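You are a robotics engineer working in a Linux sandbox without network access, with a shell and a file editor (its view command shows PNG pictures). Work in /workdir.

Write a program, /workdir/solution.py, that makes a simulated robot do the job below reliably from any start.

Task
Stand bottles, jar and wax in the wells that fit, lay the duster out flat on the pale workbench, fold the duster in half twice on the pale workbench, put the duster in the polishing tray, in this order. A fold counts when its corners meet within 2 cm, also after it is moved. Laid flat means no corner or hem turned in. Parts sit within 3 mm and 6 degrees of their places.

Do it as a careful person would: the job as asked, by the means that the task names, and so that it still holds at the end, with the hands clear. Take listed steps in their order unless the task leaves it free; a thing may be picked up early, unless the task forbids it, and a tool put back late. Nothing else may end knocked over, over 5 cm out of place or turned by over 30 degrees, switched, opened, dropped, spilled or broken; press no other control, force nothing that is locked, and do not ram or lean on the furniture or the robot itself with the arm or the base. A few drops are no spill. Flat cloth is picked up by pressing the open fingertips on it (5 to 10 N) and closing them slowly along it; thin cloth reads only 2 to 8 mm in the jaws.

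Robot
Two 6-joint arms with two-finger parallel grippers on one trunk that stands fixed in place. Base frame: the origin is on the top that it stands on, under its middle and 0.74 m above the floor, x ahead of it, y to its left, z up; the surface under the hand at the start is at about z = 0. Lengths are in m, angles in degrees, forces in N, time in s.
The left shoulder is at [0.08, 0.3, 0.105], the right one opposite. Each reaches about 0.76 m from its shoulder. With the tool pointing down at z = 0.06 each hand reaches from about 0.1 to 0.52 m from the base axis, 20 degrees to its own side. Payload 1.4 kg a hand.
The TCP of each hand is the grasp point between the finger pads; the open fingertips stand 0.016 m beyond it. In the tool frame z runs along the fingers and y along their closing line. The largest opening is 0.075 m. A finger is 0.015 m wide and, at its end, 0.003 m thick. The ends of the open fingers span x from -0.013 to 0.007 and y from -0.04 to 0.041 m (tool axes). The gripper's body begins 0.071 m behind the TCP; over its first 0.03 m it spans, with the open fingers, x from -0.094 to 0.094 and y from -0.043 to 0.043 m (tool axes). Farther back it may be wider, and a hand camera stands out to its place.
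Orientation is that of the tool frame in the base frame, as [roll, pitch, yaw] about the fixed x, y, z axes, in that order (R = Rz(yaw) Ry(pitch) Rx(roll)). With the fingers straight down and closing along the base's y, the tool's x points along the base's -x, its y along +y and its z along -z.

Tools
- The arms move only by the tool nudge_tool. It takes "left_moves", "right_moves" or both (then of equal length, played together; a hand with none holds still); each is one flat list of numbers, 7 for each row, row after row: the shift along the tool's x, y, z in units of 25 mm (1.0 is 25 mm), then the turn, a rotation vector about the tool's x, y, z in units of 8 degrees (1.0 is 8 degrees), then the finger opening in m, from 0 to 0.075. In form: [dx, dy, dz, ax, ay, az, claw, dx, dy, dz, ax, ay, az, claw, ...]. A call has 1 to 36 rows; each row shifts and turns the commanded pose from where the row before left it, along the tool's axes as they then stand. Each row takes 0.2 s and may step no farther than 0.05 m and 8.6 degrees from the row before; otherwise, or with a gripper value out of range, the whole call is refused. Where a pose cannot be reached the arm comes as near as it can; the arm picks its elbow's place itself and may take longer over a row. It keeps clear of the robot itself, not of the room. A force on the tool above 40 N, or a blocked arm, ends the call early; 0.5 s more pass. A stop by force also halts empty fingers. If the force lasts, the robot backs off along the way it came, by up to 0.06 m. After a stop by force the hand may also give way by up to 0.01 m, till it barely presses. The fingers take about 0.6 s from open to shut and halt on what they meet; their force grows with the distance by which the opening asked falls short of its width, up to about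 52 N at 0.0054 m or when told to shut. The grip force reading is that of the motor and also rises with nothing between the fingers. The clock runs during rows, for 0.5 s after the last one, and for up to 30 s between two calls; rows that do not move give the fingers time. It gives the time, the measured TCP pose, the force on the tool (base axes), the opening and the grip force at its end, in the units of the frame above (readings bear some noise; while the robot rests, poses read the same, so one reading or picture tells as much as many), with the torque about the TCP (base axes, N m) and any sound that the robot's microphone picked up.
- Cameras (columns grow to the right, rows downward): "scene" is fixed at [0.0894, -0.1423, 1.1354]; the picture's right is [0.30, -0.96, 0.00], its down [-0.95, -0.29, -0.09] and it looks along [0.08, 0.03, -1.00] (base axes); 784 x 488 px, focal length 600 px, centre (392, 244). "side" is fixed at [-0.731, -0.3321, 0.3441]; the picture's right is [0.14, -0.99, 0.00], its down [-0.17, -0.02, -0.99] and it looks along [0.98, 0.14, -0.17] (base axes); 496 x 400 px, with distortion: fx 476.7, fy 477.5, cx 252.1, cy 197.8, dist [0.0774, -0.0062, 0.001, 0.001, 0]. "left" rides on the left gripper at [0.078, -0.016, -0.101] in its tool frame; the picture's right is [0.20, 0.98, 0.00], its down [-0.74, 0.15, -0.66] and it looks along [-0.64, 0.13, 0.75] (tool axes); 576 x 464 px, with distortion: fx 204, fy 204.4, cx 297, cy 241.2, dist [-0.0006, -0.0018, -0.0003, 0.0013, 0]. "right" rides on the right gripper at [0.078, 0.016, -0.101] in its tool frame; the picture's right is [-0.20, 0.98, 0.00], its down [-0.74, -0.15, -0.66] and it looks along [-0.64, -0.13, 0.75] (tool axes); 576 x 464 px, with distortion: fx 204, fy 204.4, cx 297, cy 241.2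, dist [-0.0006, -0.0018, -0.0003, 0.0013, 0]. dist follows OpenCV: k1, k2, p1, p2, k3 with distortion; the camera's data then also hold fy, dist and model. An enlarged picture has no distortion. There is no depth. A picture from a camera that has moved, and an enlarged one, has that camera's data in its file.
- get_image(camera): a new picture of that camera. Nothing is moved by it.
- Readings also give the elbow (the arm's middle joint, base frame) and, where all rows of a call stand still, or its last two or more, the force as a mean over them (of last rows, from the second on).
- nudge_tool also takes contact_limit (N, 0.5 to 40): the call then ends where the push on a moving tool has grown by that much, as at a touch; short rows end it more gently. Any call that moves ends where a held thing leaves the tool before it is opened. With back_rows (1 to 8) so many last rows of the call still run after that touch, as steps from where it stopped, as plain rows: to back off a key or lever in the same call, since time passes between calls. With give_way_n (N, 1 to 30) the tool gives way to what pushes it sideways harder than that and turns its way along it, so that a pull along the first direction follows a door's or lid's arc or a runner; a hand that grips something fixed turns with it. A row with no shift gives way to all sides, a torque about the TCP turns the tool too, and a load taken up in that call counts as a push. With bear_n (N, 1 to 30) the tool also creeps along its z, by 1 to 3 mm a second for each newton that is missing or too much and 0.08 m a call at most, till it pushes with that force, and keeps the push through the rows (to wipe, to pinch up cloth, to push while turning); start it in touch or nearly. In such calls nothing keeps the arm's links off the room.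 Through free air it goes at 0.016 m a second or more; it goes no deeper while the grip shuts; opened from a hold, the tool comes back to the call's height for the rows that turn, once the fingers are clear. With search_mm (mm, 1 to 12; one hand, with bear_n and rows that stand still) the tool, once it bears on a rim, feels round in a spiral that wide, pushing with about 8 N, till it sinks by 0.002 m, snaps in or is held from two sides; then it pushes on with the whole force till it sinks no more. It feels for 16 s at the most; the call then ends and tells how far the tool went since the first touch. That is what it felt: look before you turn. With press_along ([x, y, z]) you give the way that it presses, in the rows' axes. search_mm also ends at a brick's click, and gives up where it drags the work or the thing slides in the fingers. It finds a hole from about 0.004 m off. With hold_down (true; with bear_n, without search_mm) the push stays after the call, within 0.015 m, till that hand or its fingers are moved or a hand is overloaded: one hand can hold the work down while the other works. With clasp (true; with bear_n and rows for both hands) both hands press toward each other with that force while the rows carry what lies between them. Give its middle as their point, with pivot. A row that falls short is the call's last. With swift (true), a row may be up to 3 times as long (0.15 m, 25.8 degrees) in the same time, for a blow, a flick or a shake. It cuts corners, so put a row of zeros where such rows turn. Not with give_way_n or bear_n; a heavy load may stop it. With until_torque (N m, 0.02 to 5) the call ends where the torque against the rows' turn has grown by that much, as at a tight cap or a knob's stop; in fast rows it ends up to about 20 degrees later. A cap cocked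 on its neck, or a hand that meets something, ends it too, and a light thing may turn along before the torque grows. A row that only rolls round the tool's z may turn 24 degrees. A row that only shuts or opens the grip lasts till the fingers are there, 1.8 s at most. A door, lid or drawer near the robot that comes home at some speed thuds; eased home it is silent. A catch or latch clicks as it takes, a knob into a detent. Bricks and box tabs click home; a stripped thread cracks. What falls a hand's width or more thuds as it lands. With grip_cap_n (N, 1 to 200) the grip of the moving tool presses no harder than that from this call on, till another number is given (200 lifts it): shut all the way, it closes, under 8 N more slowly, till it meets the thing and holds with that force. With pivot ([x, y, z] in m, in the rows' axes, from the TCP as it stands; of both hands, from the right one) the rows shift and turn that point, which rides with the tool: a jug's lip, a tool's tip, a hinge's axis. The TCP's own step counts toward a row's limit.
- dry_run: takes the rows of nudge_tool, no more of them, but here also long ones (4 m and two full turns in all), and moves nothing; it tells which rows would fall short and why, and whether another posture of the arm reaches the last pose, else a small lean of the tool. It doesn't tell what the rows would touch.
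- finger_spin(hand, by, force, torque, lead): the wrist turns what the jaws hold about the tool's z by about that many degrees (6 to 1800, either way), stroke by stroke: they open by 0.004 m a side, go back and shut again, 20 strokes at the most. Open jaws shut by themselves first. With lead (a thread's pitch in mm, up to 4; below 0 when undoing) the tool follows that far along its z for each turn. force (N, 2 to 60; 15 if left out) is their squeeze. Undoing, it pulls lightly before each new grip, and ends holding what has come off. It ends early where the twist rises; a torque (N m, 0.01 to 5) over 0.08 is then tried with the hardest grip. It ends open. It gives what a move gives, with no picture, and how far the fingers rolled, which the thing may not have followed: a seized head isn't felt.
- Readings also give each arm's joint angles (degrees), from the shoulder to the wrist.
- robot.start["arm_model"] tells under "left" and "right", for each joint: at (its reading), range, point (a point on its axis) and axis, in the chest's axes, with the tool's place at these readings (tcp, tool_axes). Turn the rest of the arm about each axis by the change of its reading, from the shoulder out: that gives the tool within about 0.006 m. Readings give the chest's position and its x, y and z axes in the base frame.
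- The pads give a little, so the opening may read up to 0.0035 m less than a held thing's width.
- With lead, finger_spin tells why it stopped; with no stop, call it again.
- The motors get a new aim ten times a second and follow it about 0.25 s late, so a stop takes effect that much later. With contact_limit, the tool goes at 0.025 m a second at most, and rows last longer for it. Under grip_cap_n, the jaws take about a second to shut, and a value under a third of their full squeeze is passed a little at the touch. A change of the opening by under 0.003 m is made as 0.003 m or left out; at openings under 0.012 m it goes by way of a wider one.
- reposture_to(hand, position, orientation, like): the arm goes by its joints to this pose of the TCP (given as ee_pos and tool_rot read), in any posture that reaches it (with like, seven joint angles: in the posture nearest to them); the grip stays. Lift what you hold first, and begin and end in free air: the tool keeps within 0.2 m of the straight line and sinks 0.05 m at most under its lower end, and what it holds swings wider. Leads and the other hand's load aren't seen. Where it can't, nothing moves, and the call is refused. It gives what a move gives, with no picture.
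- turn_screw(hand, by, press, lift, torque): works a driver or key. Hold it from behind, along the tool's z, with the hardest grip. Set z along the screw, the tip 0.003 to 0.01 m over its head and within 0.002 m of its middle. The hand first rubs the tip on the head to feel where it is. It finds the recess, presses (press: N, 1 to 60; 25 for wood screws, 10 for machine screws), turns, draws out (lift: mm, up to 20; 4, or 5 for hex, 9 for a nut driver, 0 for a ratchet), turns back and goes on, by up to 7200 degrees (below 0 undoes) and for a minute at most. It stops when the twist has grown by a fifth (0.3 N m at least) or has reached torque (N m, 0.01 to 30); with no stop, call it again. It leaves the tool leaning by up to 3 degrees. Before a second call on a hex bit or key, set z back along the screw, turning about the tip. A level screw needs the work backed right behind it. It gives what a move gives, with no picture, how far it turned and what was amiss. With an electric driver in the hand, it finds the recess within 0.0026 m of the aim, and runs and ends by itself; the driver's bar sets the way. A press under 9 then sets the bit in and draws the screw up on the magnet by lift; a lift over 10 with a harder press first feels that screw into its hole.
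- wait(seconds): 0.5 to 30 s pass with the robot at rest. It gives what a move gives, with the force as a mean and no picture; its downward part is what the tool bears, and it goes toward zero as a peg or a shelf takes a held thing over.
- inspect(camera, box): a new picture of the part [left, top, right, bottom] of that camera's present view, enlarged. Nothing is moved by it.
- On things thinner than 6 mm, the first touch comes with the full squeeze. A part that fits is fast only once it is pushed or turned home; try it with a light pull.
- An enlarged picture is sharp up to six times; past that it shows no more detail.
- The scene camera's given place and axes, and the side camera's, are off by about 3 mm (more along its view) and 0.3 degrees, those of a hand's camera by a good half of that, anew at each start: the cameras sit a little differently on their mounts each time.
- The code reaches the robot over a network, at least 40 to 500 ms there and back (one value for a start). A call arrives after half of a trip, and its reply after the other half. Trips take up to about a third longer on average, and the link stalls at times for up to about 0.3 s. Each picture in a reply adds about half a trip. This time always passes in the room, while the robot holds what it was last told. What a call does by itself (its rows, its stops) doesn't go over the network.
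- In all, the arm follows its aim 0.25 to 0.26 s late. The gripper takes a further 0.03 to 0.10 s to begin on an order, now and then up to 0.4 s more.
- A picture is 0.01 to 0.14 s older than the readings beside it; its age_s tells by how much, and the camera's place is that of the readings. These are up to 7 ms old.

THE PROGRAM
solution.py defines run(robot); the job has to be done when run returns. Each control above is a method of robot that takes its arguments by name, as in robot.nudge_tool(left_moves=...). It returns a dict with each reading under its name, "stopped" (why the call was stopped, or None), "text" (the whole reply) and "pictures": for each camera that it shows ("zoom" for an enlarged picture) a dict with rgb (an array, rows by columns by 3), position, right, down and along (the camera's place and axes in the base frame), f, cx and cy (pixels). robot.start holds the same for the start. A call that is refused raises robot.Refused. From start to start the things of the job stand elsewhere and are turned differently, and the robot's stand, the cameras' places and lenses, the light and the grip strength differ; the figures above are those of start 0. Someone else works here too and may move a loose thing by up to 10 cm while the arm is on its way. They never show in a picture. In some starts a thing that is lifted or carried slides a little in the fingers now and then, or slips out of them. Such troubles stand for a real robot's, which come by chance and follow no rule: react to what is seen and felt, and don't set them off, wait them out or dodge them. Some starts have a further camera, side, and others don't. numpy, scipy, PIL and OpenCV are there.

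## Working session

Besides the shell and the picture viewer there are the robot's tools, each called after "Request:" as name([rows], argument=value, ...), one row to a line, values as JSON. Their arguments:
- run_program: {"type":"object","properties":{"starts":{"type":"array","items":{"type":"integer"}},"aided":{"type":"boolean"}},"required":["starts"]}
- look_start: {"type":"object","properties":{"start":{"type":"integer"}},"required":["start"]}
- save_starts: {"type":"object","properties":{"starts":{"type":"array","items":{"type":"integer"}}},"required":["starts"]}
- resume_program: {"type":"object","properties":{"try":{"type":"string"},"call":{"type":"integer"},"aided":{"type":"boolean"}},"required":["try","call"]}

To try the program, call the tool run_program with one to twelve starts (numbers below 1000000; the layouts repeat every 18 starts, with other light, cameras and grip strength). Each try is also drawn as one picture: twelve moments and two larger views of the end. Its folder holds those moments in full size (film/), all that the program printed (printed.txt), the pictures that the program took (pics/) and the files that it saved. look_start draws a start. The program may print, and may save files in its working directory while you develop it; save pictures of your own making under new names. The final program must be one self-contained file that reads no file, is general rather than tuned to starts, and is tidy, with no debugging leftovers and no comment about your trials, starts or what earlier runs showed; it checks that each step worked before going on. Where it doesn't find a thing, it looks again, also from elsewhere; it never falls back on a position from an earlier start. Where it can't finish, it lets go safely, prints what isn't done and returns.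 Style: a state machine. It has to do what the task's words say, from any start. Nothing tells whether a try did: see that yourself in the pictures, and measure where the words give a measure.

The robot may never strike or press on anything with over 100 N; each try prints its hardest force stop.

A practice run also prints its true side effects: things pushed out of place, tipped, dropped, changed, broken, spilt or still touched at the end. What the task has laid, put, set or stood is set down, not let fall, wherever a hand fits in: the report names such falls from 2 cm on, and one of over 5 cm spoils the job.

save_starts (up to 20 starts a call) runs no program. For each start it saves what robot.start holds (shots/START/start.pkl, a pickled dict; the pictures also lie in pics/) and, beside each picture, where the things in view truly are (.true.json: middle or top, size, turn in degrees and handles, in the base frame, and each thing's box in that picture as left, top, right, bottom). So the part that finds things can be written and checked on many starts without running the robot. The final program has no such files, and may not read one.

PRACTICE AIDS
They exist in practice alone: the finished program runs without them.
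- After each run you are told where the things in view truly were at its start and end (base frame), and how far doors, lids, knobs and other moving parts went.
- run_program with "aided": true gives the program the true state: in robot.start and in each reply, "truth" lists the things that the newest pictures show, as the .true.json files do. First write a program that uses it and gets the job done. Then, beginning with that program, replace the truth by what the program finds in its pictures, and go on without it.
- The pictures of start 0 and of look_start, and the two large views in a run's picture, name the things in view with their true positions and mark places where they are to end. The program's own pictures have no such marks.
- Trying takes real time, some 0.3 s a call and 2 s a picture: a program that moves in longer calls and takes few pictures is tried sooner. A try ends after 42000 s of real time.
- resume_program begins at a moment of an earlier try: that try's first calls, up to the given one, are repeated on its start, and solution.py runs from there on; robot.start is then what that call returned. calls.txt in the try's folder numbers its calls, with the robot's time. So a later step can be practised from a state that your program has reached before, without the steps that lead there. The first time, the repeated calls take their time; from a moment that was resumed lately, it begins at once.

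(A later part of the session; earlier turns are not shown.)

```bash
cd /workdir; cat parts/10_base.py parts/20_arm.py
```

```text
"""Stand four containers in their wells, spread and fold a duster, and put it in the tray."""
import itertools

import cv2
import numpy as np
from scipy import ndimage
from scipy.optimize import least_squares

# ------------------------------------------------------------------ geometry

UP = np.array([0.0, 0.0, 1.0])


class Setback(Exception):
    """A step did not work out; the state machine decides what follows."""


def vec(*parts):
    return np.hstack(parts).astype(float)


def unit(v):
    v = np.asarray(v, float)
    return v / (np.linalg.norm(v) + 1e-12)


def dist(a, b):
    return float(np.linalg.norm(np.asarray(a, float) - b))


def wrap(angle, period=360.0):
    return (angle + period / 2) % period - period / 2


def heading(v):
    return float(np.degrees(np.arctan2(v[1], v[0])))


def toward(angle):
    return np.array([np.cos(np.radians(angle)), np.sin(np.radians(angle))])


def rot_x(angle):
    c, s = np.cos(np.radians(angle)), np.sin(np.radians(angle))
    return np.array([[1, 0, 0], [0, c, -s], [0, s, c]])


def rot_y(angle):
    c, s = np.cos(np.radians(angle)), np.sin(np.radians(angle))
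    return np.array([[c, 0, s], [0, 1, 0], [-s, 0, c]])


def rot_z(angle):
    c, s = np.cos(np.radians(angle)), np.sin(np.radians(angle))
    return np.array([[c, -s, 0], [s, c, 0], [0, 0, 1]])


def rot(vector):
    """Rotation matrix of a rotation vector in degrees."""
    return cv2.Rodrigues(np.radians(np.asarray(vector, float)))[0]


def rotvec(R):
    """Rotation vector of a rotation matrix, in degrees."""
    axis = np.array([R[2, 1] - R[1, 2], R[0, 2] - R[2, 0], R[1, 0] - R[0, 1]]) / 2
    sine = np.linalg.norm(axis)
    return axis * np.degrees(np.arctan2(sine, (np.trace(R) - 1) / 2)) / max(sine, 1e-12)


def upright(yaw):
    """Tool pointing straight down, its camera looking along the heading yaw."""
    return rot_z(yaw) @ np.diag([-1.0, 1.0, -1.0])


def leaning(yaw, lean, lean_heading):
    """As upright, with the fingertips swung out by lean toward lean_heading."""
    return rot_z(lean_heading) @ rot_y(-lean) @ upright(yaw - lean_heading)


# ------------------------------------------------------------------- cameras

def project(cam, points):
    d = np.asarray(points, float) - cam["position"]
    z = np.maximum(d @ cam["along"], 1e-4)
    x, y = d @ cam["right"] / z, d @ cam["down"] / z
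    if cam.get("dist") is not None:
        k1, k2, p1, p2, k3 = cam["dist"]
        xs, ys = np.clip(x, -2, 2), np.clip(y, -2, 2)
        r2 = xs * xs + ys * ys
        gain = 1 + r2 * (k1 + r2 * (k2 + r2 * k3))
        x, y = (x * gain + 2 * p1 * xs * ys + p2 * (r2 + 2 * xs * xs),
                y * gain + p1 * (r2 + 2 * ys * ys) + 2 * p2 * xs * ys)
    return np.stack([cam["f"] * x + cam["cx"], cam.get("fy", cam["f"]) * y + cam["cy"]], -1)


def in_picture(cam, pixels, border=0):
    rows, cols = cam["rgb"].shape[:2]
    return ((pixels > border) & (pixels < [cols - border, rows - border])).all(-1)


def sample(image, pixels):
    """Image values at pixel places given in an array of any shape."""
    shape = pixels.shape[:-1]
    flat = (pixels.reshape(-1, 2) - 0.5).astype(np.float32)
    count = len(flat)
    flat = np.vstack([flat, np.zeros((1000 - count % 1000, 2), np.float32)]).reshape(-1, 1000, 2)
    values = cv2.remap(image, flat[..., 0], flat[..., 1], cv2.INTER_LINEAR, borderMode=cv2.BORDER_REPLICATE)
    return values.reshape(-1, *image.shape[2:])[:count].reshape(*shape, *image.shape[2:])


def carried(cam, R, shift):
    """The camera after the rigid motion x -> R x + shift."""
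    return dict(cam, position=R @ cam["position"] + shift,
                right=R @ cam["right"], down=R @ cam["down"], along=R @ cam["along"])


def nudged(cam, change, pivot):
    """The camera shifted (mm) and turned (degrees) about a pivot."""
    R = rot(change[3:])
    return carried(cam, R, pivot - R @ pivot + change[:3] / 1000)


class Grid:
    """A top-down raster of part of the bench; rows run along x, columns along y."""

    def __init__(self, low, high, cell):
        self.low, self.cell = np.array(low, float), cell
        self.shape = tuple(np.ceil((np.array(high) - low) / cell).astype(int))

    def places(self):
        return self.place(np.moveaxis(np.indices(self.shape), 0, -1))

    def place(self, index):
        return self.low + np.asarray(index) * self.cell

    def index(self, place):
        return (np.asarray(place)[..., :2] - self.low) / self.cell

    def read(self, raster, place):
        i = np.clip(np.rint(self.index(place)).astype(int), 0, np.array(self.shape) - 1)
        return raster[i[..., 0], i[..., 1]]

    def picture(self, cam, z=0.0):
        """The camera's picture laid on the plane z, and which cells it covers."""
        points = np.dstack([self.places(), np.full(self.shape, z)])
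        pixels = project(cam, points)
        shrink = self.cell * cam["f"] / max(cam["position"][2], 0.1)
        rgb = cv2.GaussianBlur(cam["rgb"], (0, 0), 0.4 * shrink) if shrink > 1.5 else cam["rgb"]
        return sample(rgb, pixels), in_picture(cam, pixels, 1)


# ---------------------------------------------------------------------- arms

UPPER_ARM, FOREARM, FOREARM_BEND, WRIST = 0.264, 0.2523, 13.76, 0.0738
WRIST_TO_TCP = np.array([0.044, 0.0, 0.1667])
FINGERTIP = np.array([-0.003, 0.0, 0.016])
JOINT_LOW = np.array([-140.0, -80.0, 26.0, -83.0, -80.0, -113.0])
JOINT_HIGH = np.array([140.0, 112.0, 168.0, 83.0, 80.0, 113.0])
OPEN = 0.075
# Spread of the errors that an arm is calibrated for: joint zeros (degrees), base shift (mm),
# base tilt (degrees), elbow sag (degrees per metre of lever), camera mount (mm, degrees).
ERROR_SPREAD = vec([0.4, 0.5, 1.0, 3, 2.5, 3], [10, 8, 3], [0.25, 0.25], [2.0], [1.7] * 3, [0.2] * 3)


def chain(axis, q):
    """TCP, tool axes and the places of shoulder, elbow, wrist and hand for joint angles q."""
    turn = rot_z(q[0])
    shoulder = axis + 0.02 * turn[:, 0]
    elbow = shoulder + UPPER_ARM * turn @ rot_y(q[1])[:, 2]
    wrist = elbow + FOREARM * turn @ rot_y(q[1] + q[2] - FOREARM_BEND)[:, 2]
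    pitch = turn @ rot_y(q[1] + q[2] + q[3])
    hand = wrist + WRIST * pitch[:, 2]
    R = pitch @ rot_x(q[4]) @ rot_z(q[5])
    return hand + R @ WRIST_TO_TCP, R, (shoulder, elbow, wrist, hand)


def solve_chain(axis, p, R):
    """Joint angles for a pose, or None where it is too far."""
    hand = p - R @ WRIST_TO_TCP - axis
    yaw = heading(hand)
    local = rot_z(-yaw) @ R
    swing = np.degrees(np.arcsin(np.clip(-local[1, 2], -1, 1)))
    pitch = wrap(heading([local[2, 2], local[0, 2]]) - 120) + 120
    roll = heading((rot_x(-swing) @ rot_y(-pitch) @ local)[:, 0])
    out, up = vec(np.hypot(hand[0], hand[1]) - 0.02, hand[2]) - WRIST * toward(pitch)[::-1]
    cosine = (out ** 2 + up ** 2 - UPPER_ARM ** 2 - FOREARM ** 2) / (2 * UPPER_ARM * FOREARM)
    if abs(cosine) > 1:
        return None
    bend = np.degrees(np.arccos(cosine))
    shoulder = heading([up, out]) - heading(vec(UPPER_ARM, 0) + FOREARM * toward(bend))
    return vec(yaw, shoulder, bend + FOREARM_BEND, pitch - shoulder - bend - FOREARM_BEND, swing, roll)


def slack(q):
    """Degrees that the nearest joint has left to its limit."""
    return -90.0 if q is None else float(min((q - JOINT_LOW).min(), (JOINT_HIGH - q).min()))


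class Arm:
    """One arm, commanded in true poses; its calibration turns them into motor poses."""

    def __init__(self, rig, name):
        self.rig, self.name = rig, name
        self.side = 1 if name == "left" else -1
        self.axis = np.array([0.06, 0.3 * self.side, 0.105])
        self.errors = np.zeros(len(ERROR_SPREAD))
        self.sightings = []
        self.calibrated = False
        self.width = self.reading("width")
        self.aim = p, R = self.motor_pose()
        self.camera = carried(rig.reply["pictures"][name], R.T, -R.T @ p)
        self.rest = None, None

    def reading(self, what):
        return self.rig.reply[f"{self.name}_{what}"]

    def motor_pose(self):
        roll, pitch, yaw = self.reading("tool_rot")
        return vec(self.reading("ee_pos")), rot_z(yaw) @ rot_y(pitch) @ rot_x(roll)

    def motor_joints(self, pose=None):
        return solve_chain(self.axis, *(pose or self.motor_pose()))

    def bearing(self, place):
        return heading(np.asarray(place)[:2] - self.axis[:2])

    def radius(self, place):
        return dist(np.asarray(place)[:2], self.axis[:2])

    @staticmethod
    def joint_errors(q, errors):
        lever = FOREARM * np.sin(np.radians(q[1] + q[2] - FOREARM_BEND)) + 0.1 * np.sin(np.radians(q[1:4].sum()))
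        return errors[:6] + vec(0, 0, errors[11] * (lever - 0.25), 0, 0, 0)

    def true_pose(self, q, errors=None):
        errors = self.errors if errors is None else errors
        p, R, _ = chain(self.axis, q + self.joint_errors(q, errors))
        tilt = rot(vec(errors[9:11], 0))
        return self.axis + tilt @ (p - self.axis) + errors[6:9] / 1000, tilt @ R

    def joints_for(self, p, R):
        untilt = rot(vec(-self.errors[9:11], 0))
        q = solve_chain(self.axis, self.axis + untilt @ (p - self.errors[6:9] / 1000 - self.axis), untilt @ R)
        return None if q is None else q - self.joint_errors(q, self.errors)

    def pose(self):
        return self.true_pose(self.motor_joints())

    def aimed(self):
        return self.true_pose(self.motor_joints(self.aim))

    def tip(self):
        p, R = self.pose()
        return p + R @ FINGERTIP

    def true_camera(self, cam, q, errors=None):
        """A picture of this hand's camera with the camera put where it truly was."""
        errors = self.errors if errors is None else errors
        p0, R0, _ = chain(self.axis, q)
        p, R = self.true_pose(q, errors)
        turn = R @ rot(errors[15:18]) @ R0.T
        offset = R0.T @ (cam["position"] - p0) + errors[12:15] / 1000
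        return carried(cam, turn, p + R @ offset - turn @ cam["position"])

    def learn(self, cam, q, seen, covariance):
        """Add a measured place of the hand camera and fit the arm's errors to all so far."""
        bare = [{k: c[k] for k in ("position", "right", "down", "along")} for c in (cam, seen)]
        weight = np.linalg.inv(np.linalg.cholesky(covariance + np.diag([0.6] * 3 + [0.04] * 3)))
        self.sightings.append((bare[0], q, bare[1], weight))
        self.errors = least_squares(self.misfit, self.errors, loss="soft_l1", f_scale=2.0,
                                    x_scale=ERROR_SPREAD).x

    def misfit(self, errors):
        parts = [errors / ERROR_SPREAD]
        for cam, q, seen, weight in self.sightings:
            model = self.true_camera(cam, q, errors)
            turn = sum(np.outer(model[k], seen[k]) for k in ("right", "down", "along"))
            parts.append(weight @ vec(1000 * (model["position"] - seen["position"]), rotvec(turn)))
        return np.concatenate(parts)

    def spheres(self, q, width):
        """Centres and radii of balls that enclose the arm; the fingers' ten come first."""
        p, R = self.true_pose(q)
        shoulder, elbow, wrist, hand = chain(self.axis, q)[2]
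        crank = elbow + 0.06 * rot_z(q[0]) @ rot_y(q[1] + q[2] - 90)[:, 2]
        finger = [(-0.003, 0.002, 0.008, 0.008), (-0.012, 0.005, -0.012, 0.014), (-0.008, 0.01, -0.036, 0.015),
                  (-0.04, 0.01, -0.035, 0.016), (-0.078, 0.01, -0.05, 0.016)]
        balls = [(x, s * (width / 2 + y), z, r) for x, y, z, r in finger for s in (-1, 1)]
        balls += [(x, y, -0.08, 0.026) for x in (-0.02, -0.07) for y in (-0.02, 0.02)]
        balls += [(0.085, -0.016 * self.side, -0.105, 0.02), (0.035, 0, -0.115, 0.015), (-0.044, 0, -0.12, 0.035)]
        balls = np.array(balls)
        links = [hand, wrist, elbow, crank] + [a + (b - a) * t for a, b in ((shoulder, elbow), (crank, wrist))
                                               for t in (0.25, 0.5, 0.75)]
        return (np.vstack([p + balls[:, :3] @ R.T, links]),
                vec(balls[:, 3], 0.045, 0.05, 0.055, 0.045, [0.04] * 6))

    def resting_spheres(self):
        if self.rest[0] is not self.aim:
            self.rest = self.aim, self.spheres(self.motor_joints(self.aim), OPEN)
        return self.rest[1]

    def easy_pose(self, tip, yaw, least=0.0):
        """The pose with the fingertips at a place, leaning outward no more than the joints need."""
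        for lean in np.arange(least, 100, 2.0):
            R = leaning(yaw, lean, self.bearing(tip))
            if slack(self.joints_for(tip - R @ FINGERTIP, R)) > 4:
                return tip - R @ FINGERTIP, R
        raise Setback(f"the {self.name} hand cannot reach {np.round(tip, 2)}")

    def sweep(self, q0, q1):
        """Joint angles, one set for each row, along a straight line in joint space."""
        poses = [chain(self.axis, q0 + (q1 - q0) * k / 8)[:2] for k in range(9)]
        longest = max(max(dist(a[0], b[0]) / 0.044, np.linalg.norm(rotvec(a[1].T @ b[1])) / 8)
                      for a, b in zip(poses, poses[1:]))
        count = int(max(1, np.ceil(8 * longest)))
        return [q0 + (q1 - q0) * k / count for k in range(1, count + 1)]

    def rows(self, path):
        rows, (p0, R0) = [], self.aim
        for q in path:
            p1, R1, _ = chain(self.axis, q)
            rows += vec(R0.T @ (p1 - p0) / 0.025, rotvec(R0.T @ R1) / 8, self.width).tolist()
            p0, R0 = p1, R1
        return rows

    def play(self, path, width=None, **options):
        return self.rig.play([self], [path], width, **options)

    def follow(self, poses, **options):
        return self.rig.follow([self], [[pose] for pose in poses], **options)

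    def shift(self, by, **options):
        p, R = self.aimed()
        return self.follow([(p + by, R)], **options)

    def hold(self, width=None, rows=1, **options):
        return self.rig.hold([self], width, rows, **options)

    def settle(self, p, R):
        self.rig.settle([self], [(p, R)])


def lines(arms, stations, step, turn):
    """For each arm the joint angles, row by row, along straight lines through its poses."""
    paths, last = [[] for _ in arms], [arm.aimed() for arm in arms]
    for poses in stations:
        moves = [(p1 - p0, rotvec(R0.T @ R1)) for (p0, R0), (p1, R1) in zip(last, poses)]
        count = int(np.ceil(max(max(np.linalg.norm(d) / step, np.linalg.norm(w) / turn, 1) for d, w in moves)))
        for arm, path, (p, R), (d, w) in zip(arms, paths, last, moves):
            path += [arm.joints_for(p + d * k / count, R @ rot(w * k / count)) for k in range(1, count + 1)]
        last = poses
    return paths


class Rig:
    """The robot's calls, with the last readings kept."""

    def __init__(self, robot):
        self.robot, self.reply = robot, robot.start
        self.scene = robot.start["pictures"]["scene"]
        self.arms = [Arm(self, "left"), Arm(self, "right")]

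    def other(self, arm):
        return self.arms[arm is self.arms[0]]

    def play(self, arms, paths, width=None, **options):
        """Run joint paths of equal length together; gives why they were stopped, or None."""
        if min(slack(q) for path in paths for q in path) < -2:
            raise Setback("a pose on the way is out of reach")
        for arm in arms:
            arm.width = arm.width if width is None else width
        for first in range(0, len(paths[0]), 36):
            parts = [path[first:first + 36] for path in paths]
            moves = {f"{arm.name}_moves": arm.rows(part) for arm, part in zip(arms, parts)}
            self.reply = self.robot.nudge_tool(**moves, **options)
            stopped = self.reply["stopped"] or ("out of reach" if "out of reach" in self.reply["text"] else None)
            free = not stopped and not {"bear_n", "give_way_n"} & set(options)
            for arm, part in zip(arms, parts):
                arm.aim = chain(arm.axis, part[-1])[:2] if free else arm.motor_pose()
            if stopped:
                return stopped
        return None

    def follow(self, arms, stations, step=0.04, turn=7.5, **options):
        return self.play(arms, lines(arms, stations, step, turn), **options)

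    def hold(self, arms, width=None, rows=1, **options):
        """Stand still, with a new opening if one is given."""
        return self.play(arms, [[arm.motor_joints(arm.aim)] * rows for arm in arms], width, **options)

    def settle(self, arms, poses):
        """Take out what the soft joints leave between the tools and their poses."""
        for _ in range(3):
            if all(dist(p, now) < 0.001 and np.linalg.norm(rotvec(axes.T @ R)) < 0.7
                   for (p, R), (now, axes) in zip(poses, (arm.pose() for arm in arms))):
                break
            for arm in arms:
                arm.aim = arm.motor_pose()
            self.follow(arms, [poses])

    def wait(self, seconds):
        self.reply = self.robot.wait(seconds=seconds)

    def picture(self, camera):
        return self.robot.get_image(camera=camera)["pictures"][camera]

    def close_up(self, camera, view, points, pad=4):
        """An enlarged picture of the part of a view that holds the points."""
        size = np.array(view["rgb"].shape[1::-1])
        pixels = project(view, points)
        low = np.clip(pixels.min(0) - pad, 0, size - 24)
        high = np.clip(pixels.max(0) + pad, low + 24, size)
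        return self.robot.inspect(camera=camera, box=[int(v) for v in (*low, *high)])["pictures"]["zoom"]
```

```bash
cd /workdir; cat parts/30_tray.py parts/40_room.py
```

```text
# ------------------------------------------------------ the tray and its things

class Container:
    """A round container: its well (in the tray's axes) and its outline, bottom up."""

    def __init__(self, name, well_x, well_radius, radius, shoulder, cap_radius, height, grip_height):
        self.name, self.well, self.well_radius = name, vec(well_x, 0.116), well_radius
        self.radius, self.shoulder, self.cap_radius = radius, shoulder, cap_radius
        self.height, self.grip_height = height, grip_height
        self.foot = None


FLOOR, RACK_TOP, RIM_TOP, RACK_FRONT = 0.006, 0.0203, 0.028, 0.08
TRAY_HALF, TRAY_INNER = np.array([0.12, 0.16]), np.array([0.1132, 0.1532])


def make_containers():
    return [Container("pumice jar", 0.030, 0.025, 0.024, 0.055, 0.0245, 0.055, 0.041),
            Container("wax stick", 0.089, 0.0165, 0.0155, 0.075, 0.016, 0.075, 0.052),
            Container("oil bottle", -0.030, 0.013, 0.012, 0.052, 0.008, 0.080, 0.042),
            Container("shellac bottle", -0.085, 0.020, 0.019, 0.066, 0.0095, 0.095, 0.052)]


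def tints(rgb, blur):
    """Log brightness, redness and yellowness, which the light changes only by a constant."""
    r, g, b = np.moveaxis(np.log(cv2.GaussianBlur(rgb.astype(np.float32), (0, 0), blur) + 4), -1, 0)
    return g, r - g, g - b


def edge_layers(rgb, blur):
    """The two images in which the tray's edges are sought: brightness and warmth."""
    light, red, yellow = tints(rgb, blur)
    return np.dstack([np.exp(light) / 100, 3 * red + 1.5 * yellow])


class Edges:
    """Points on a model's outlines, with normals, the layer that shows them and their sense."""

    def __init__(self):
        self.parts = []

    def add(self, points, normals, layer, sense, visible=True):
        count = len(points)
        rest = [np.broadcast_to(v, count) for v in (layer, sense, visible)]
        self.parts.append((points, np.broadcast_to(normals, points.shape), *rest))

    def arrays(self):
        return [np.concatenate(column) for column in zip(*self.parts)]


def on_level(points, eye, z):
    """Where the sight lines through the points cross the level z."""
    return points + (eye - points) * ((z - points[..., 2]) / (eye[2] - points[..., 2]))[..., None]


def hidden_by(points, eye, foot, radius, height):
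    """Which points an upright cylinder hides from the eye."""
    low, run = points[:, :2], (on_level(points, eye, foot[2] + height) - points)[:, :2]
    t = np.clip(((foot[:2] - low) * run).sum(1) / ((run ** 2).sum(1) + 1e-12), 0, 1)
    return np.linalg.norm(low + t[:, None] * run - foot[:2], axis=1) < radius


class Tray:
    """The tray's place and the model of its edges, which also serves to locate cameras."""

    def __init__(self, containers):
        self.containers = containers
        self.middle, self.yaw = None, 0.0

    def to_base(self, local):
        return np.asarray(local) @ rot_z(self.yaw).T + vec(self.middle, 0)

    def to_local(self, points):
        return (np.asarray(points) - vec(self.middle, 0)) @ rot_z(self.yaw)

    def put(self, place):
        """Note a new place (x, y, yaw); what stands in the tray goes along."""
        things = [(t, self.to_local(t.foot)) for t in self.containers if t.foot is not None]
        self.middle, self.yaw = place[:2], place[2]
        for thing, local in things:
            thing.foot = self.to_base(local)

    def outline(self, grow=0.0, z=0.0):
        return self.to_base([vec((TRAY_HALF + grow) * s, z) for s in ((1, 1), (-1, 1), (-1, -1), (1, -1))])

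    def well(self, thing):
        return self.to_base(vec(thing.well, FLOOR))

    def gap(self, places):
        """Level distance of places from the tray's outside."""
        local = (np.asarray(places)[..., :2] - self.middle) @ rot_z(self.yaw)[:2, :2]
        return np.linalg.norm(np.maximum(abs(local) - TRAY_HALF, 0), axis=-1)

    def edges(self, eye):
        """The edges that show from the eye: points, normals, layers and senses, in the base frame."""
        eye_local, model = self.to_local(eye), Edges()
        ring = np.array([vec(toward(a), 0) for a in range(0, 360, 10)])

        def over_rim(points):
            return (abs(on_level(points, eye_local, RIM_TOP)[:, :2]) < TRAY_INNER - 0.003).all(1)

        def straight(axis, at, z, ends, count):
            points = np.column_stack([np.full(count, at), np.linspace(*ends, count), np.full(count, z)])
            return points[:, [1, 0, 2]] if axis else points

        for thing in self.containers:
            top, bottom = (vec(thing.well, z) + thing.well_radius * ring for z in (RACK_TOP, FLOOR))
            past = [np.linalg.norm(on_level(p, eye_local, z)[:, :2] - thing.well, axis=1) - thing.well_radius
                    for p, z in ((top, FLOOR), (bottom, RACK_TOP))]
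            model.add(top, ring, 0, np.sign(past[0]), (abs(past[0]) > 0.003) & over_rim(top))
            model.add(bottom, ring, 0, -1, (past[1] < -0.003) & over_rim(bottom))
        front = straight(1, RACK_FRONT, RACK_TOP if eye_local[1] > RACK_FRONT else FLOOR, (-0.1, 0.1), 30)
        model.add(front, [0, -1, 0], 0, 1, over_rim(front))
        for axis, sign in itertools.product((0, 1), (-1, 1)):
            normal, out = sign * np.eye(3)[axis], sign * eye_local[axis]
            if (axis, sign) != (1, -1):
                ends, count = ((-0.1, 0.1), 30) if axis else ((0.09, 0.143), 10)
                z = RACK_TOP if out < TRAY_INNER[axis] else 0.026
                model.add(straight(axis, sign * TRAY_INNER[axis], z, ends, count), normal, 0, 1)
            span = TRAY_HALF[1 - axis] - 0.015
            z = 0.0236 if out < TRAY_HALF[axis] else 0.005
            model.add(straight(axis, sign * (TRAY_HALF[axis] + 0.0004), z, (-span, span), 32), normal, 1, -1)
        points, normals, layers, senses, visible = model.arrays()
        points, normals = self.to_base(points), normals @ rot_z(self.yaw).T
        for thing in self.containers:
            if thing.foot is not None:
                visible = visible & ~hidden_by(points, eye, thing.foot, thing.radius + 0.005, thing.height + 0.003)
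        return points[visible], normals[visible], layers[visible], senses[visible]

    def find(self, cam):
        """Search a whole scene picture for a warm rectangle with a dark rack at one end."""
        grid = Grid([-0.05, -0.55], [0.75, 0.55], 0.004)
        rgb, seen = grid.picture(cam, 0.015)
        light, red, yellow = tints(rgb, 0.8)
        wood = seen & (yellow > np.percentile(yellow[seen], 45))
        warm = np.clip((red - np.median(red[wood])) / 0.1, -0.3, 1) * seen
        rack = np.clip((np.median(light[wood]) - light) / 0.5, 0, 1) * np.clip(warm, 0, 1)
        cells = (np.moveaxis(np.indices((113, 113)), 0, -1) - 56) * grid.cell
        rough = []
        for yaw in range(0, 360, 3):
            local = cells @ rot_z(yaw)[:2, :2]
            inside = (abs(local) < TRAY_HALF).all(-1)
            around = (abs(local) < TRAY_HALF + 0.025).all(-1) & ~inside
            end = inside & (local[..., 1] > RACK_FRONT)
            score = sum(cv2.filter2D(layer.astype(np.float32), -1, (a / a.sum() - b / b.sum()).astype(np.float32))
                        for layer, a, b in ((warm, inside, around), (rack, end, inside & ~end)))
            rough.append((score.max(), grid.place(np.unravel_index(score.argmax(), score.shape)), yaw))
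        fits = []
        while rough:
            self.put(vec(*max(rough, key=lambda r: r[0])[1:]))
            rough = [r for r in rough if abs(wrap(r[2] - self.yaw)) > 25]
            fits.append((self.fit(cam), self.middle, self.yaw))
        agreement, *place = max(fits, key=lambda f: f[0])
        self.put(vec(*place))
        return agreement

    def fit(self, cam, blocked=None, doubt=9):
        """Refine a place that is off by up to doubt mm; gives the share of edges that agree."""
        pixel = cam["f"] / dist(cam["position"], vec(self.middle, 0)) / 1000
        for reach in (doubt, 9, 5, 3, 1.5, 1):
            found = EdgeMatch(cam, self.edges(cam["position"]), max(reach * pixel, 2), blocked)
            if found.count < 40:
                return 0.0
            pivot = vec(self.middle, 0)
            fit = least_squares(lambda x: found.misfit(nudged(cam, vec(x[:2], 0, 0, 0, x[2]), pivot)), np.zeros(3),
                                loss="cauchy", f_scale=max(0.5, reach * pixel / 5))
            self.put(vec(self.middle - fit.x[:2] / 1000, self.yaw - fit.x[2]))
        return found.agreement(nudged(cam, vec(fit.x[:2], 0, 0, 0, fit.x[2]), pivot), max(1.0, 0.7 * pixel))

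    def locate_camera(self, cam, pivot, spread, search):
        """Where a hand camera truly was, from the tray's edges: camera, covariance and agreement."""
        blocked = finger_mask(cam["rgb"])
        results = []
        for change in self.likely_turns(cam, pivot, blocked) if search else [np.zeros(6)]:
            for reach in (8, 5, 3, 2):
                now = nudged(cam, change, pivot)
                found = EdgeMatch(now, self.edges(now["position"]), reach, blocked)
                if found.count < 25:
                    break
                fit = least_squares(lambda x: vec(found.misfit(nudged(cam, x, pivot)), 0.4 * x / spread), change,
                                    loss="cauchy", f_scale=max(0.4, reach / 5))
                change = fit.x
            else:
                now = nudged(cam, change, pivot)
                at_camera = np.eye(6)
                at_camera[:3, 3:] = np.radians(1000) * np.cross(np.eye(3), now["position"] - pivot).T
                covariance = at_camera @ np.linalg.inv(fit.jac.T @ fit.jac) @ at_camera.T * 0.5
                results.append((now, covariance, found.agreement(now, 0.8)))
        return max(results, key=lambda r: r[2], default=(cam, None, 0.0))

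    def likely_turns(self, cam, pivot, blocked):
        """The few turns of a camera that bring the model's edges nearest to the picture's."""
        points, normals, layers, senses = self.edges(cam["position"])
        across = image_normals(cam, points, normals)
        steps = np.arange(-7.5, 7.6, 1.5)
        changes = np.array([vec(0, 0, 0, turn) for turn in itertools.product(steps, repeat=3)])
        pixels = np.array([project(nudged(cam, x, pivot), points) for x in changes])
        image = edge_layers(cam["rgb"], 2.5)
        jump = (sample(image, pixels + 3 * across) - sample(image, pixels - 3 * across))[:, np.arange(len(points)), layers]
        usable = in_picture(cam, pixels, 3) & (sample(blocked, pixels) == 0)
        chosen = []
        for k in np.argsort(-(np.clip(jump * senses, -0.3, 0.3) * usable).sum(1)):
            if all(abs(changes[k] - other).max() > 2 for other in chosen):
                chosen.append(changes[k])
                if len(chosen) == 4:
                    break
        return chosen


def finger_mask(rgb):
    """The dark grey gripper in the lower part of a hand picture."""
    smooth = cv2.GaussianBlur(rgb.astype(np.float32), (0, 0), 1.5)
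    most, least = smooth.max(2), smooth.min(2)
    mask = (most - least < 0.22 * most + 3) & (most < 110)
    mask[:int(0.41 * len(mask))] = False
    return cv2.dilate(mask.astype(np.uint8), np.ones((9, 9), np.uint8))


def image_normals(cam, points, normals):
    """Unit vectors in the picture across level edges, on the side of their normals."""
    pixels = project(cam, points)
    across = (project(cam, points + 1e-4 * np.cross(normals, UP)) - pixels)[:, ::-1] * [1, -1]
    across /= np.linalg.norm(across, axis=1, keepdims=True) + 1e-12
    return across * np.sign(((project(cam, points + 1e-4 * normals) - pixels) * across).sum(1))[:, None]


def strongest_steps(profiles, offsets):
    """Place and size of the steepest rise in each profile, favouring the middle."""
    slope, offsets = profiles[:, 2:] - profiles[:, :-2], offsets[1:-1]
    k = np.clip((slope * np.exp(-0.5 * (offsets / offsets[-1]) ** 2)).argmax(1), 1, len(offsets) - 2)
    before, peak, after = (slope[np.arange(len(k)), k + d] for d in (-1, 0, 1))
    fine = 0.5 * (before - after) / np.minimum(before - 2 * peak + after, -1e-9)
    return offsets[k] + np.clip(fine, -1, 1) * (offsets[1] - offsets[0]), peak * (peak >= before) * (peak >= after)


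class EdgeMatch:
    """A model's edge points paired with the edges found next to them in a picture."""

    def __init__(self, cam, edges, reach, blocked=None):
        pixels = project(cam, edges[0])
        usable = in_picture(cam, pixels, 3) & (True if blocked is None else sample(blocked, pixels) == 0)
        points, normals, layers, senses, pixels = (a[usable] for a in (*edges, pixels))
        across = image_normals(cam, points, normals)
        offsets = np.arange(-reach - 1, reach + 1.01, 0.5)
        profiles = sample(edge_layers(cam["rgb"], max(0.9, reach / 4)), pixels[:, None] + offsets[:, None] * across[:, None])
        place, size = strongest_steps(profiles[np.arange(len(points)), :, layers] * senses[:, None], offsets)
        good = size > 0.012
        self.total, self.count = len(points), good.sum()
        self.points, self.across, self.pixels = points[good], across[good], (pixels + place[:, None] * across)[good]
        self.weight = (np.minimum(size / 0.06, 1) * np.where(layers == 1, 0.5, 1))[good]

    def distances(self, cam):
        return ((project(cam, self.points) - self.pixels) * self.across).sum(1)

    def misfit(self, cam):
        return self.distances(cam) * self.weight

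    def agreement(self, cam, within):
        return float((abs(self.distances(cam)) < within).sum() / self.total)

# ------------------------------------------------------------------- the room

RAISED = [(-35, 75, 60), (-10, 70, 70), (-25, 105, 70), (-10, 35, 65), (20, 45, 70)]
BACK_LIMIT, FRONT_LIMIT, SIDE_LIMIT, CLUTTER_TOP = -0.17, 0.72, 0.43, 0.13


def prism_gap(level_gap, z, top):
    return np.hypot(level_gap, np.maximum(z - top, 0))


def ball_gap(ours, theirs):
    return float((np.linalg.norm(ours[0][:, None] - theirs[0], axis=2) - ours[1][:, None] - theirs[1]).min())


class Room:
    """What the arms must keep clear of, and the ways round it."""

    def __init__(self, rig, tray):
        self.rig, self.tray = rig, tray
        self.grid = Grid([-0.25, -1.0], [0.8, 1.0], 0.005)
        self.bare = np.zeros(self.grid.shape, bool)
        self.clutter_gap = np.ones(self.grid.shape)
        self.open_side = 0

    def clearance(self, arm, q, width=OPEN, touching=False, spare=None, others=True):
        """Least gap between an arm and its surroundings; touching fingers may be at bench or tray."""
        centres, radii = arm.spheres(q, width)
        x, y, z = centres.T
        low = np.minimum(z, prism_gap(self.tray.gap(centres), z, RIM_TOP))
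        low[:4] += touching
        gaps = [low, x - BACK_LIMIT, FRONT_LIMIT - x, np.hypot(x, y) - 0.045,
                prism_gap(self.grid.read(self.clutter_gap, centres), z, CLUTTER_TOP)]
        gaps += [SIDE_LIMIT - side * y for side in (1, -1) if side != self.open_side]
        gaps += [prism_gap(np.maximum(np.hypot(x - t.foot[0], y - t.foot[1]) - t.radius, 0), z, t.foot[2] + t.height)
                 for t in self.tray.containers if t.foot is not None and t is not spare]
        for other in self.rig.arms:
            mount = prism_gap(np.maximum(np.hypot(x - other.axis[0], y - other.axis[1]) - 0.05, 0), z, 0.14)
            plate = np.linalg.norm(np.maximum(abs(centres[:, :2] - other.axis[:2]) - [0.04, 0.1], 0), axis=1)
            gaps += [np.minimum(mount, prism_gap(plate, z, 0.02)) + (np.arange(len(z)) > 18)]
            if others and other is not arm:
                theirs, sizes = other.resting_spheres()
                gaps.append((np.linalg.norm(centres[:, None] - theirs, axis=2) - sizes).min(1) - 0.02)
        return float((np.min(gaps, 0) - radii).min())

    def route(self, arm, goal, margin):
        """A joint path to the goal that keeps its distance, by way of raised postures if need be."""
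        start = arm.motor_joints(arm.aim)
        margin = min(margin, *(self.clearance(arm, q, arm.width) - 0.004 for q in (start, goal)))
        leaving, arriving = ([vec(q[0], *posture, 0, q[5]) for posture in RAISED] for q in (start, goal))
        ahead = [vec(bearing, *posture, 0, 0) for bearing in (-20 * arm.side, 0) for posture in RAISED]
        ways = [[]] + [[q] for q in leaving + arriving + ahead] + [[a, b] for a in leaving for b in arriving]
        ways += [[a, b, c] for a, c in zip(leaving, arriving) for b in ahead]
        legs = {}

        def leg(a, b):
            key = a.tobytes() + b.tobytes()
            if key not in legs:
                path = arm.sweep(a, b)
                legs[key] = path if all(self.clearance(arm, q, arm.width) >= margin for q in path) else None
            return legs[key]

        for stops in sorted(([start, *way, goal] for way in ways), key=lambda s: abs(np.diff(s, axis=0))[:, :5].sum()):
            if all(leg(a, b) for a, b in zip(stops, stops[1:])):
                return [q for a, b in zip(stops, stops[1:]) for q in leg(a, b)]
        return None

    def travel(self, arm, goal, width=None):
        self.make_way(arm, [goal])
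        path = self.route(arm, goal, 0.02 if arm.calibrated else 0.04)
        if path is None:
            raise Setback(f"no free way for the {arm.name} arm")
        if arm.play(path, width):
            raise Setback(f"the {arm.name} arm met something on its way")

    def make_way(self, arm, path):
        """Send the other arm off if it stands near a path of this one."""
        other = self.rig.other(arm)
        taken = [np.concatenate(part) for part in zip(*(arm.spheres(q, OPEN) for q in path))]
        if ball_gap(taken, other.resting_spheres()) < 0.05:
            self.stand_aside(other, lambda q: max(0.08 - ball_gap(taken, other.spheres(q, OPEN)), 0))

    def hidden(self, arm, q, points):
        """Which points the arm hides from the scene camera."""
        centres, radii = arm.spheres(q, arm.width)
        eye = self.rig.scene["position"]
        rays = (points - eye) / np.linalg.norm(points - eye, axis=1, keepdims=True)
        return (np.linalg.norm(np.cross(rays[:, None], centres - eye), axis=2) < radii + 0.02).any(1)

    def clear_view(self, points, arms=None):
        for arm in sorted(arms or self.rig.arms, key=lambda a: a.tip()[2]):
            if self.hidden(arm, arm.motor_joints(arm.aim), points).any() or arm.tip()[2] < 0.15:
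                self.stand_aside(arm, lambda q: self.hidden(arm, q, points).mean())

    def stand_aside(self, arm, cost):
        """Raise an arm to the posture of least cost that it can get to."""
        now = arm.motor_joints(arm.aim)
        spots = [vec(arm.side * bearing, *posture, 0, 0) for bearing in range(-50, 111, 10) for posture in RAISED]
        spots = [q for q in spots if self.clearance(arm, q) > 0.03 and arm.side * arm.true_pose(q)[0][1] > 0.12]
        for q in sorted(spots, key=lambda q: cost(q) + abs(q - now).sum() / 20000)[:15]:
            path = self.route(arm, q, 0.02 if arm.calibrated else 0.04)
            if abs(q - now).max() < 1 or (path and not arm.play(path)):
                return
        raise Setback(f"the {arm.name} arm cannot stand aside")

    def arm_mask(self, cam):
        """Where the arms show in a picture of the scene camera."""
        mask = np.zeros(cam["rgb"].shape[:2], np.uint8)
        for arm in self.rig.arms:
            centres, radii = arm.resting_spheres()
            sizes = cam["f"] * (radii + 0.012) / ((centres - cam["position"]) @ cam["along"])
            for pixel, size in zip(project(cam, centres), sizes):
                cv2.circle(mask, tuple(int(v) for v in pixel), int(size), 1, -1)
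        return mask


# ---------------------------------------------------------------- calibration

def hand_camera_at(arm, q):
    """The hand camera as it would stand at joint angles q."""
    p, R = arm.true_pose(q)
    return carried(arm.camera, R, p)


def hand_picture(rig, arm):
    arm.hold()
    return arm.true_camera(rig.picture(arm.name), arm.motor_joints())


def in_hand_view(cam, points):
    """Which points show in a hand picture beside and above the fingers."""
    pixels = project(cam, points)
    size = np.array(cam["rgb"].shape[1::-1])
    u, v = (pixels / size).T
    return in_picture(cam, pixels, 10) & ((v < 0.46) | ((abs(u - 0.5) > 0.27) & (v < 0.62)))


def tray_views(room, arm, count):
    """Postures, as unlike each other as can be, from which the hand camera sees the tray well."""
    tray, random = room.tray, np.random.default_rng(0)
    wells = np.array([tray.well(thing) for thing in tray.containers])
    views = []
    for _ in range(6000):
        p = vec(random.uniform(0.1, 0.55), arm.side * random.uniform(-0.12, 0.38), random.uniform(0.11, 0.22))
        bearing = arm.bearing(p)
        R = leaning(bearing + random.uniform(-110, 110), random.uniform(0, 40), bearing + random.uniform(-50, 50))
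        q = arm.joints_for(p, R)
        if slack(q) < 4:
            continue
        cam = hand_camera_at(arm, q)
        if (in_hand_view(cam, wells).sum() >= 3 and in_hand_view(cam, tray.outline()).sum() >= 2
                and dist(cam["position"], vec(tray.middle, 0)) < 0.42 and room.clearance(arm, q, others=False) > 0.045):
            views.append((dist(cam["position"], wells.mean(0)), q))
    views = [q for _, q in sorted(views, key=lambda v: v[0])[:max(len(views) // 2, 3 * count)]]
    chosen = views[:1]
    while len(chosen) < min(count, len(views)):
        chosen.append(max(views, key=lambda q: min(dist(q, other) for other in chosen)))
    order = chosen[:1]
    while len(order) < len(chosen):
        order.append(min((q for q in chosen if not any(q is o for o in order)), key=lambda q: dist(q, order[-1])))
    return order


def sight_tray(room, arm):
    """Locate the hand camera by the tray, learn from it, and give the located picture (or None)."""
    cam, q = room.rig.picture(arm.name), arm.motor_joints()
    unsure = len(arm.sightings) < 3
    spread = vec([12] * 3, [3] * 3) if unsure else vec([5] * 3, [1.2] * 3)
    seen, covariance, agreement = room.tray.locate_camera(arm.true_camera(cam, q), arm.pose()[0] + 0.1 * UP,
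                                                          spread, unsure)
    if agreement < 0.5:
        return None
    arm.learn(cam, q, seen, covariance)
    return seen


def calibrate(room, arm):
    """Show the tray to the hand camera from several postures and fit the arm's errors."""
    arm.sightings, arm.errors = [], 0 * arm.errors
    for q in tray_views(room, arm, 9):
        room.make_way(arm, [q])
        if room.route(arm, q, 0.04):
            room.travel(arm, q, OPEN)
            arm.hold()
            sight_tray(room, arm)
    misfit = abs(arm.misfit(arm.errors))[len(arm.errors):]
    if len(arm.sightings) < 5 or np.median(misfit) > 1.5:
        raise Setback(f"the {arm.name} arm could not be calibrated")
    arm.calibrated = True
```

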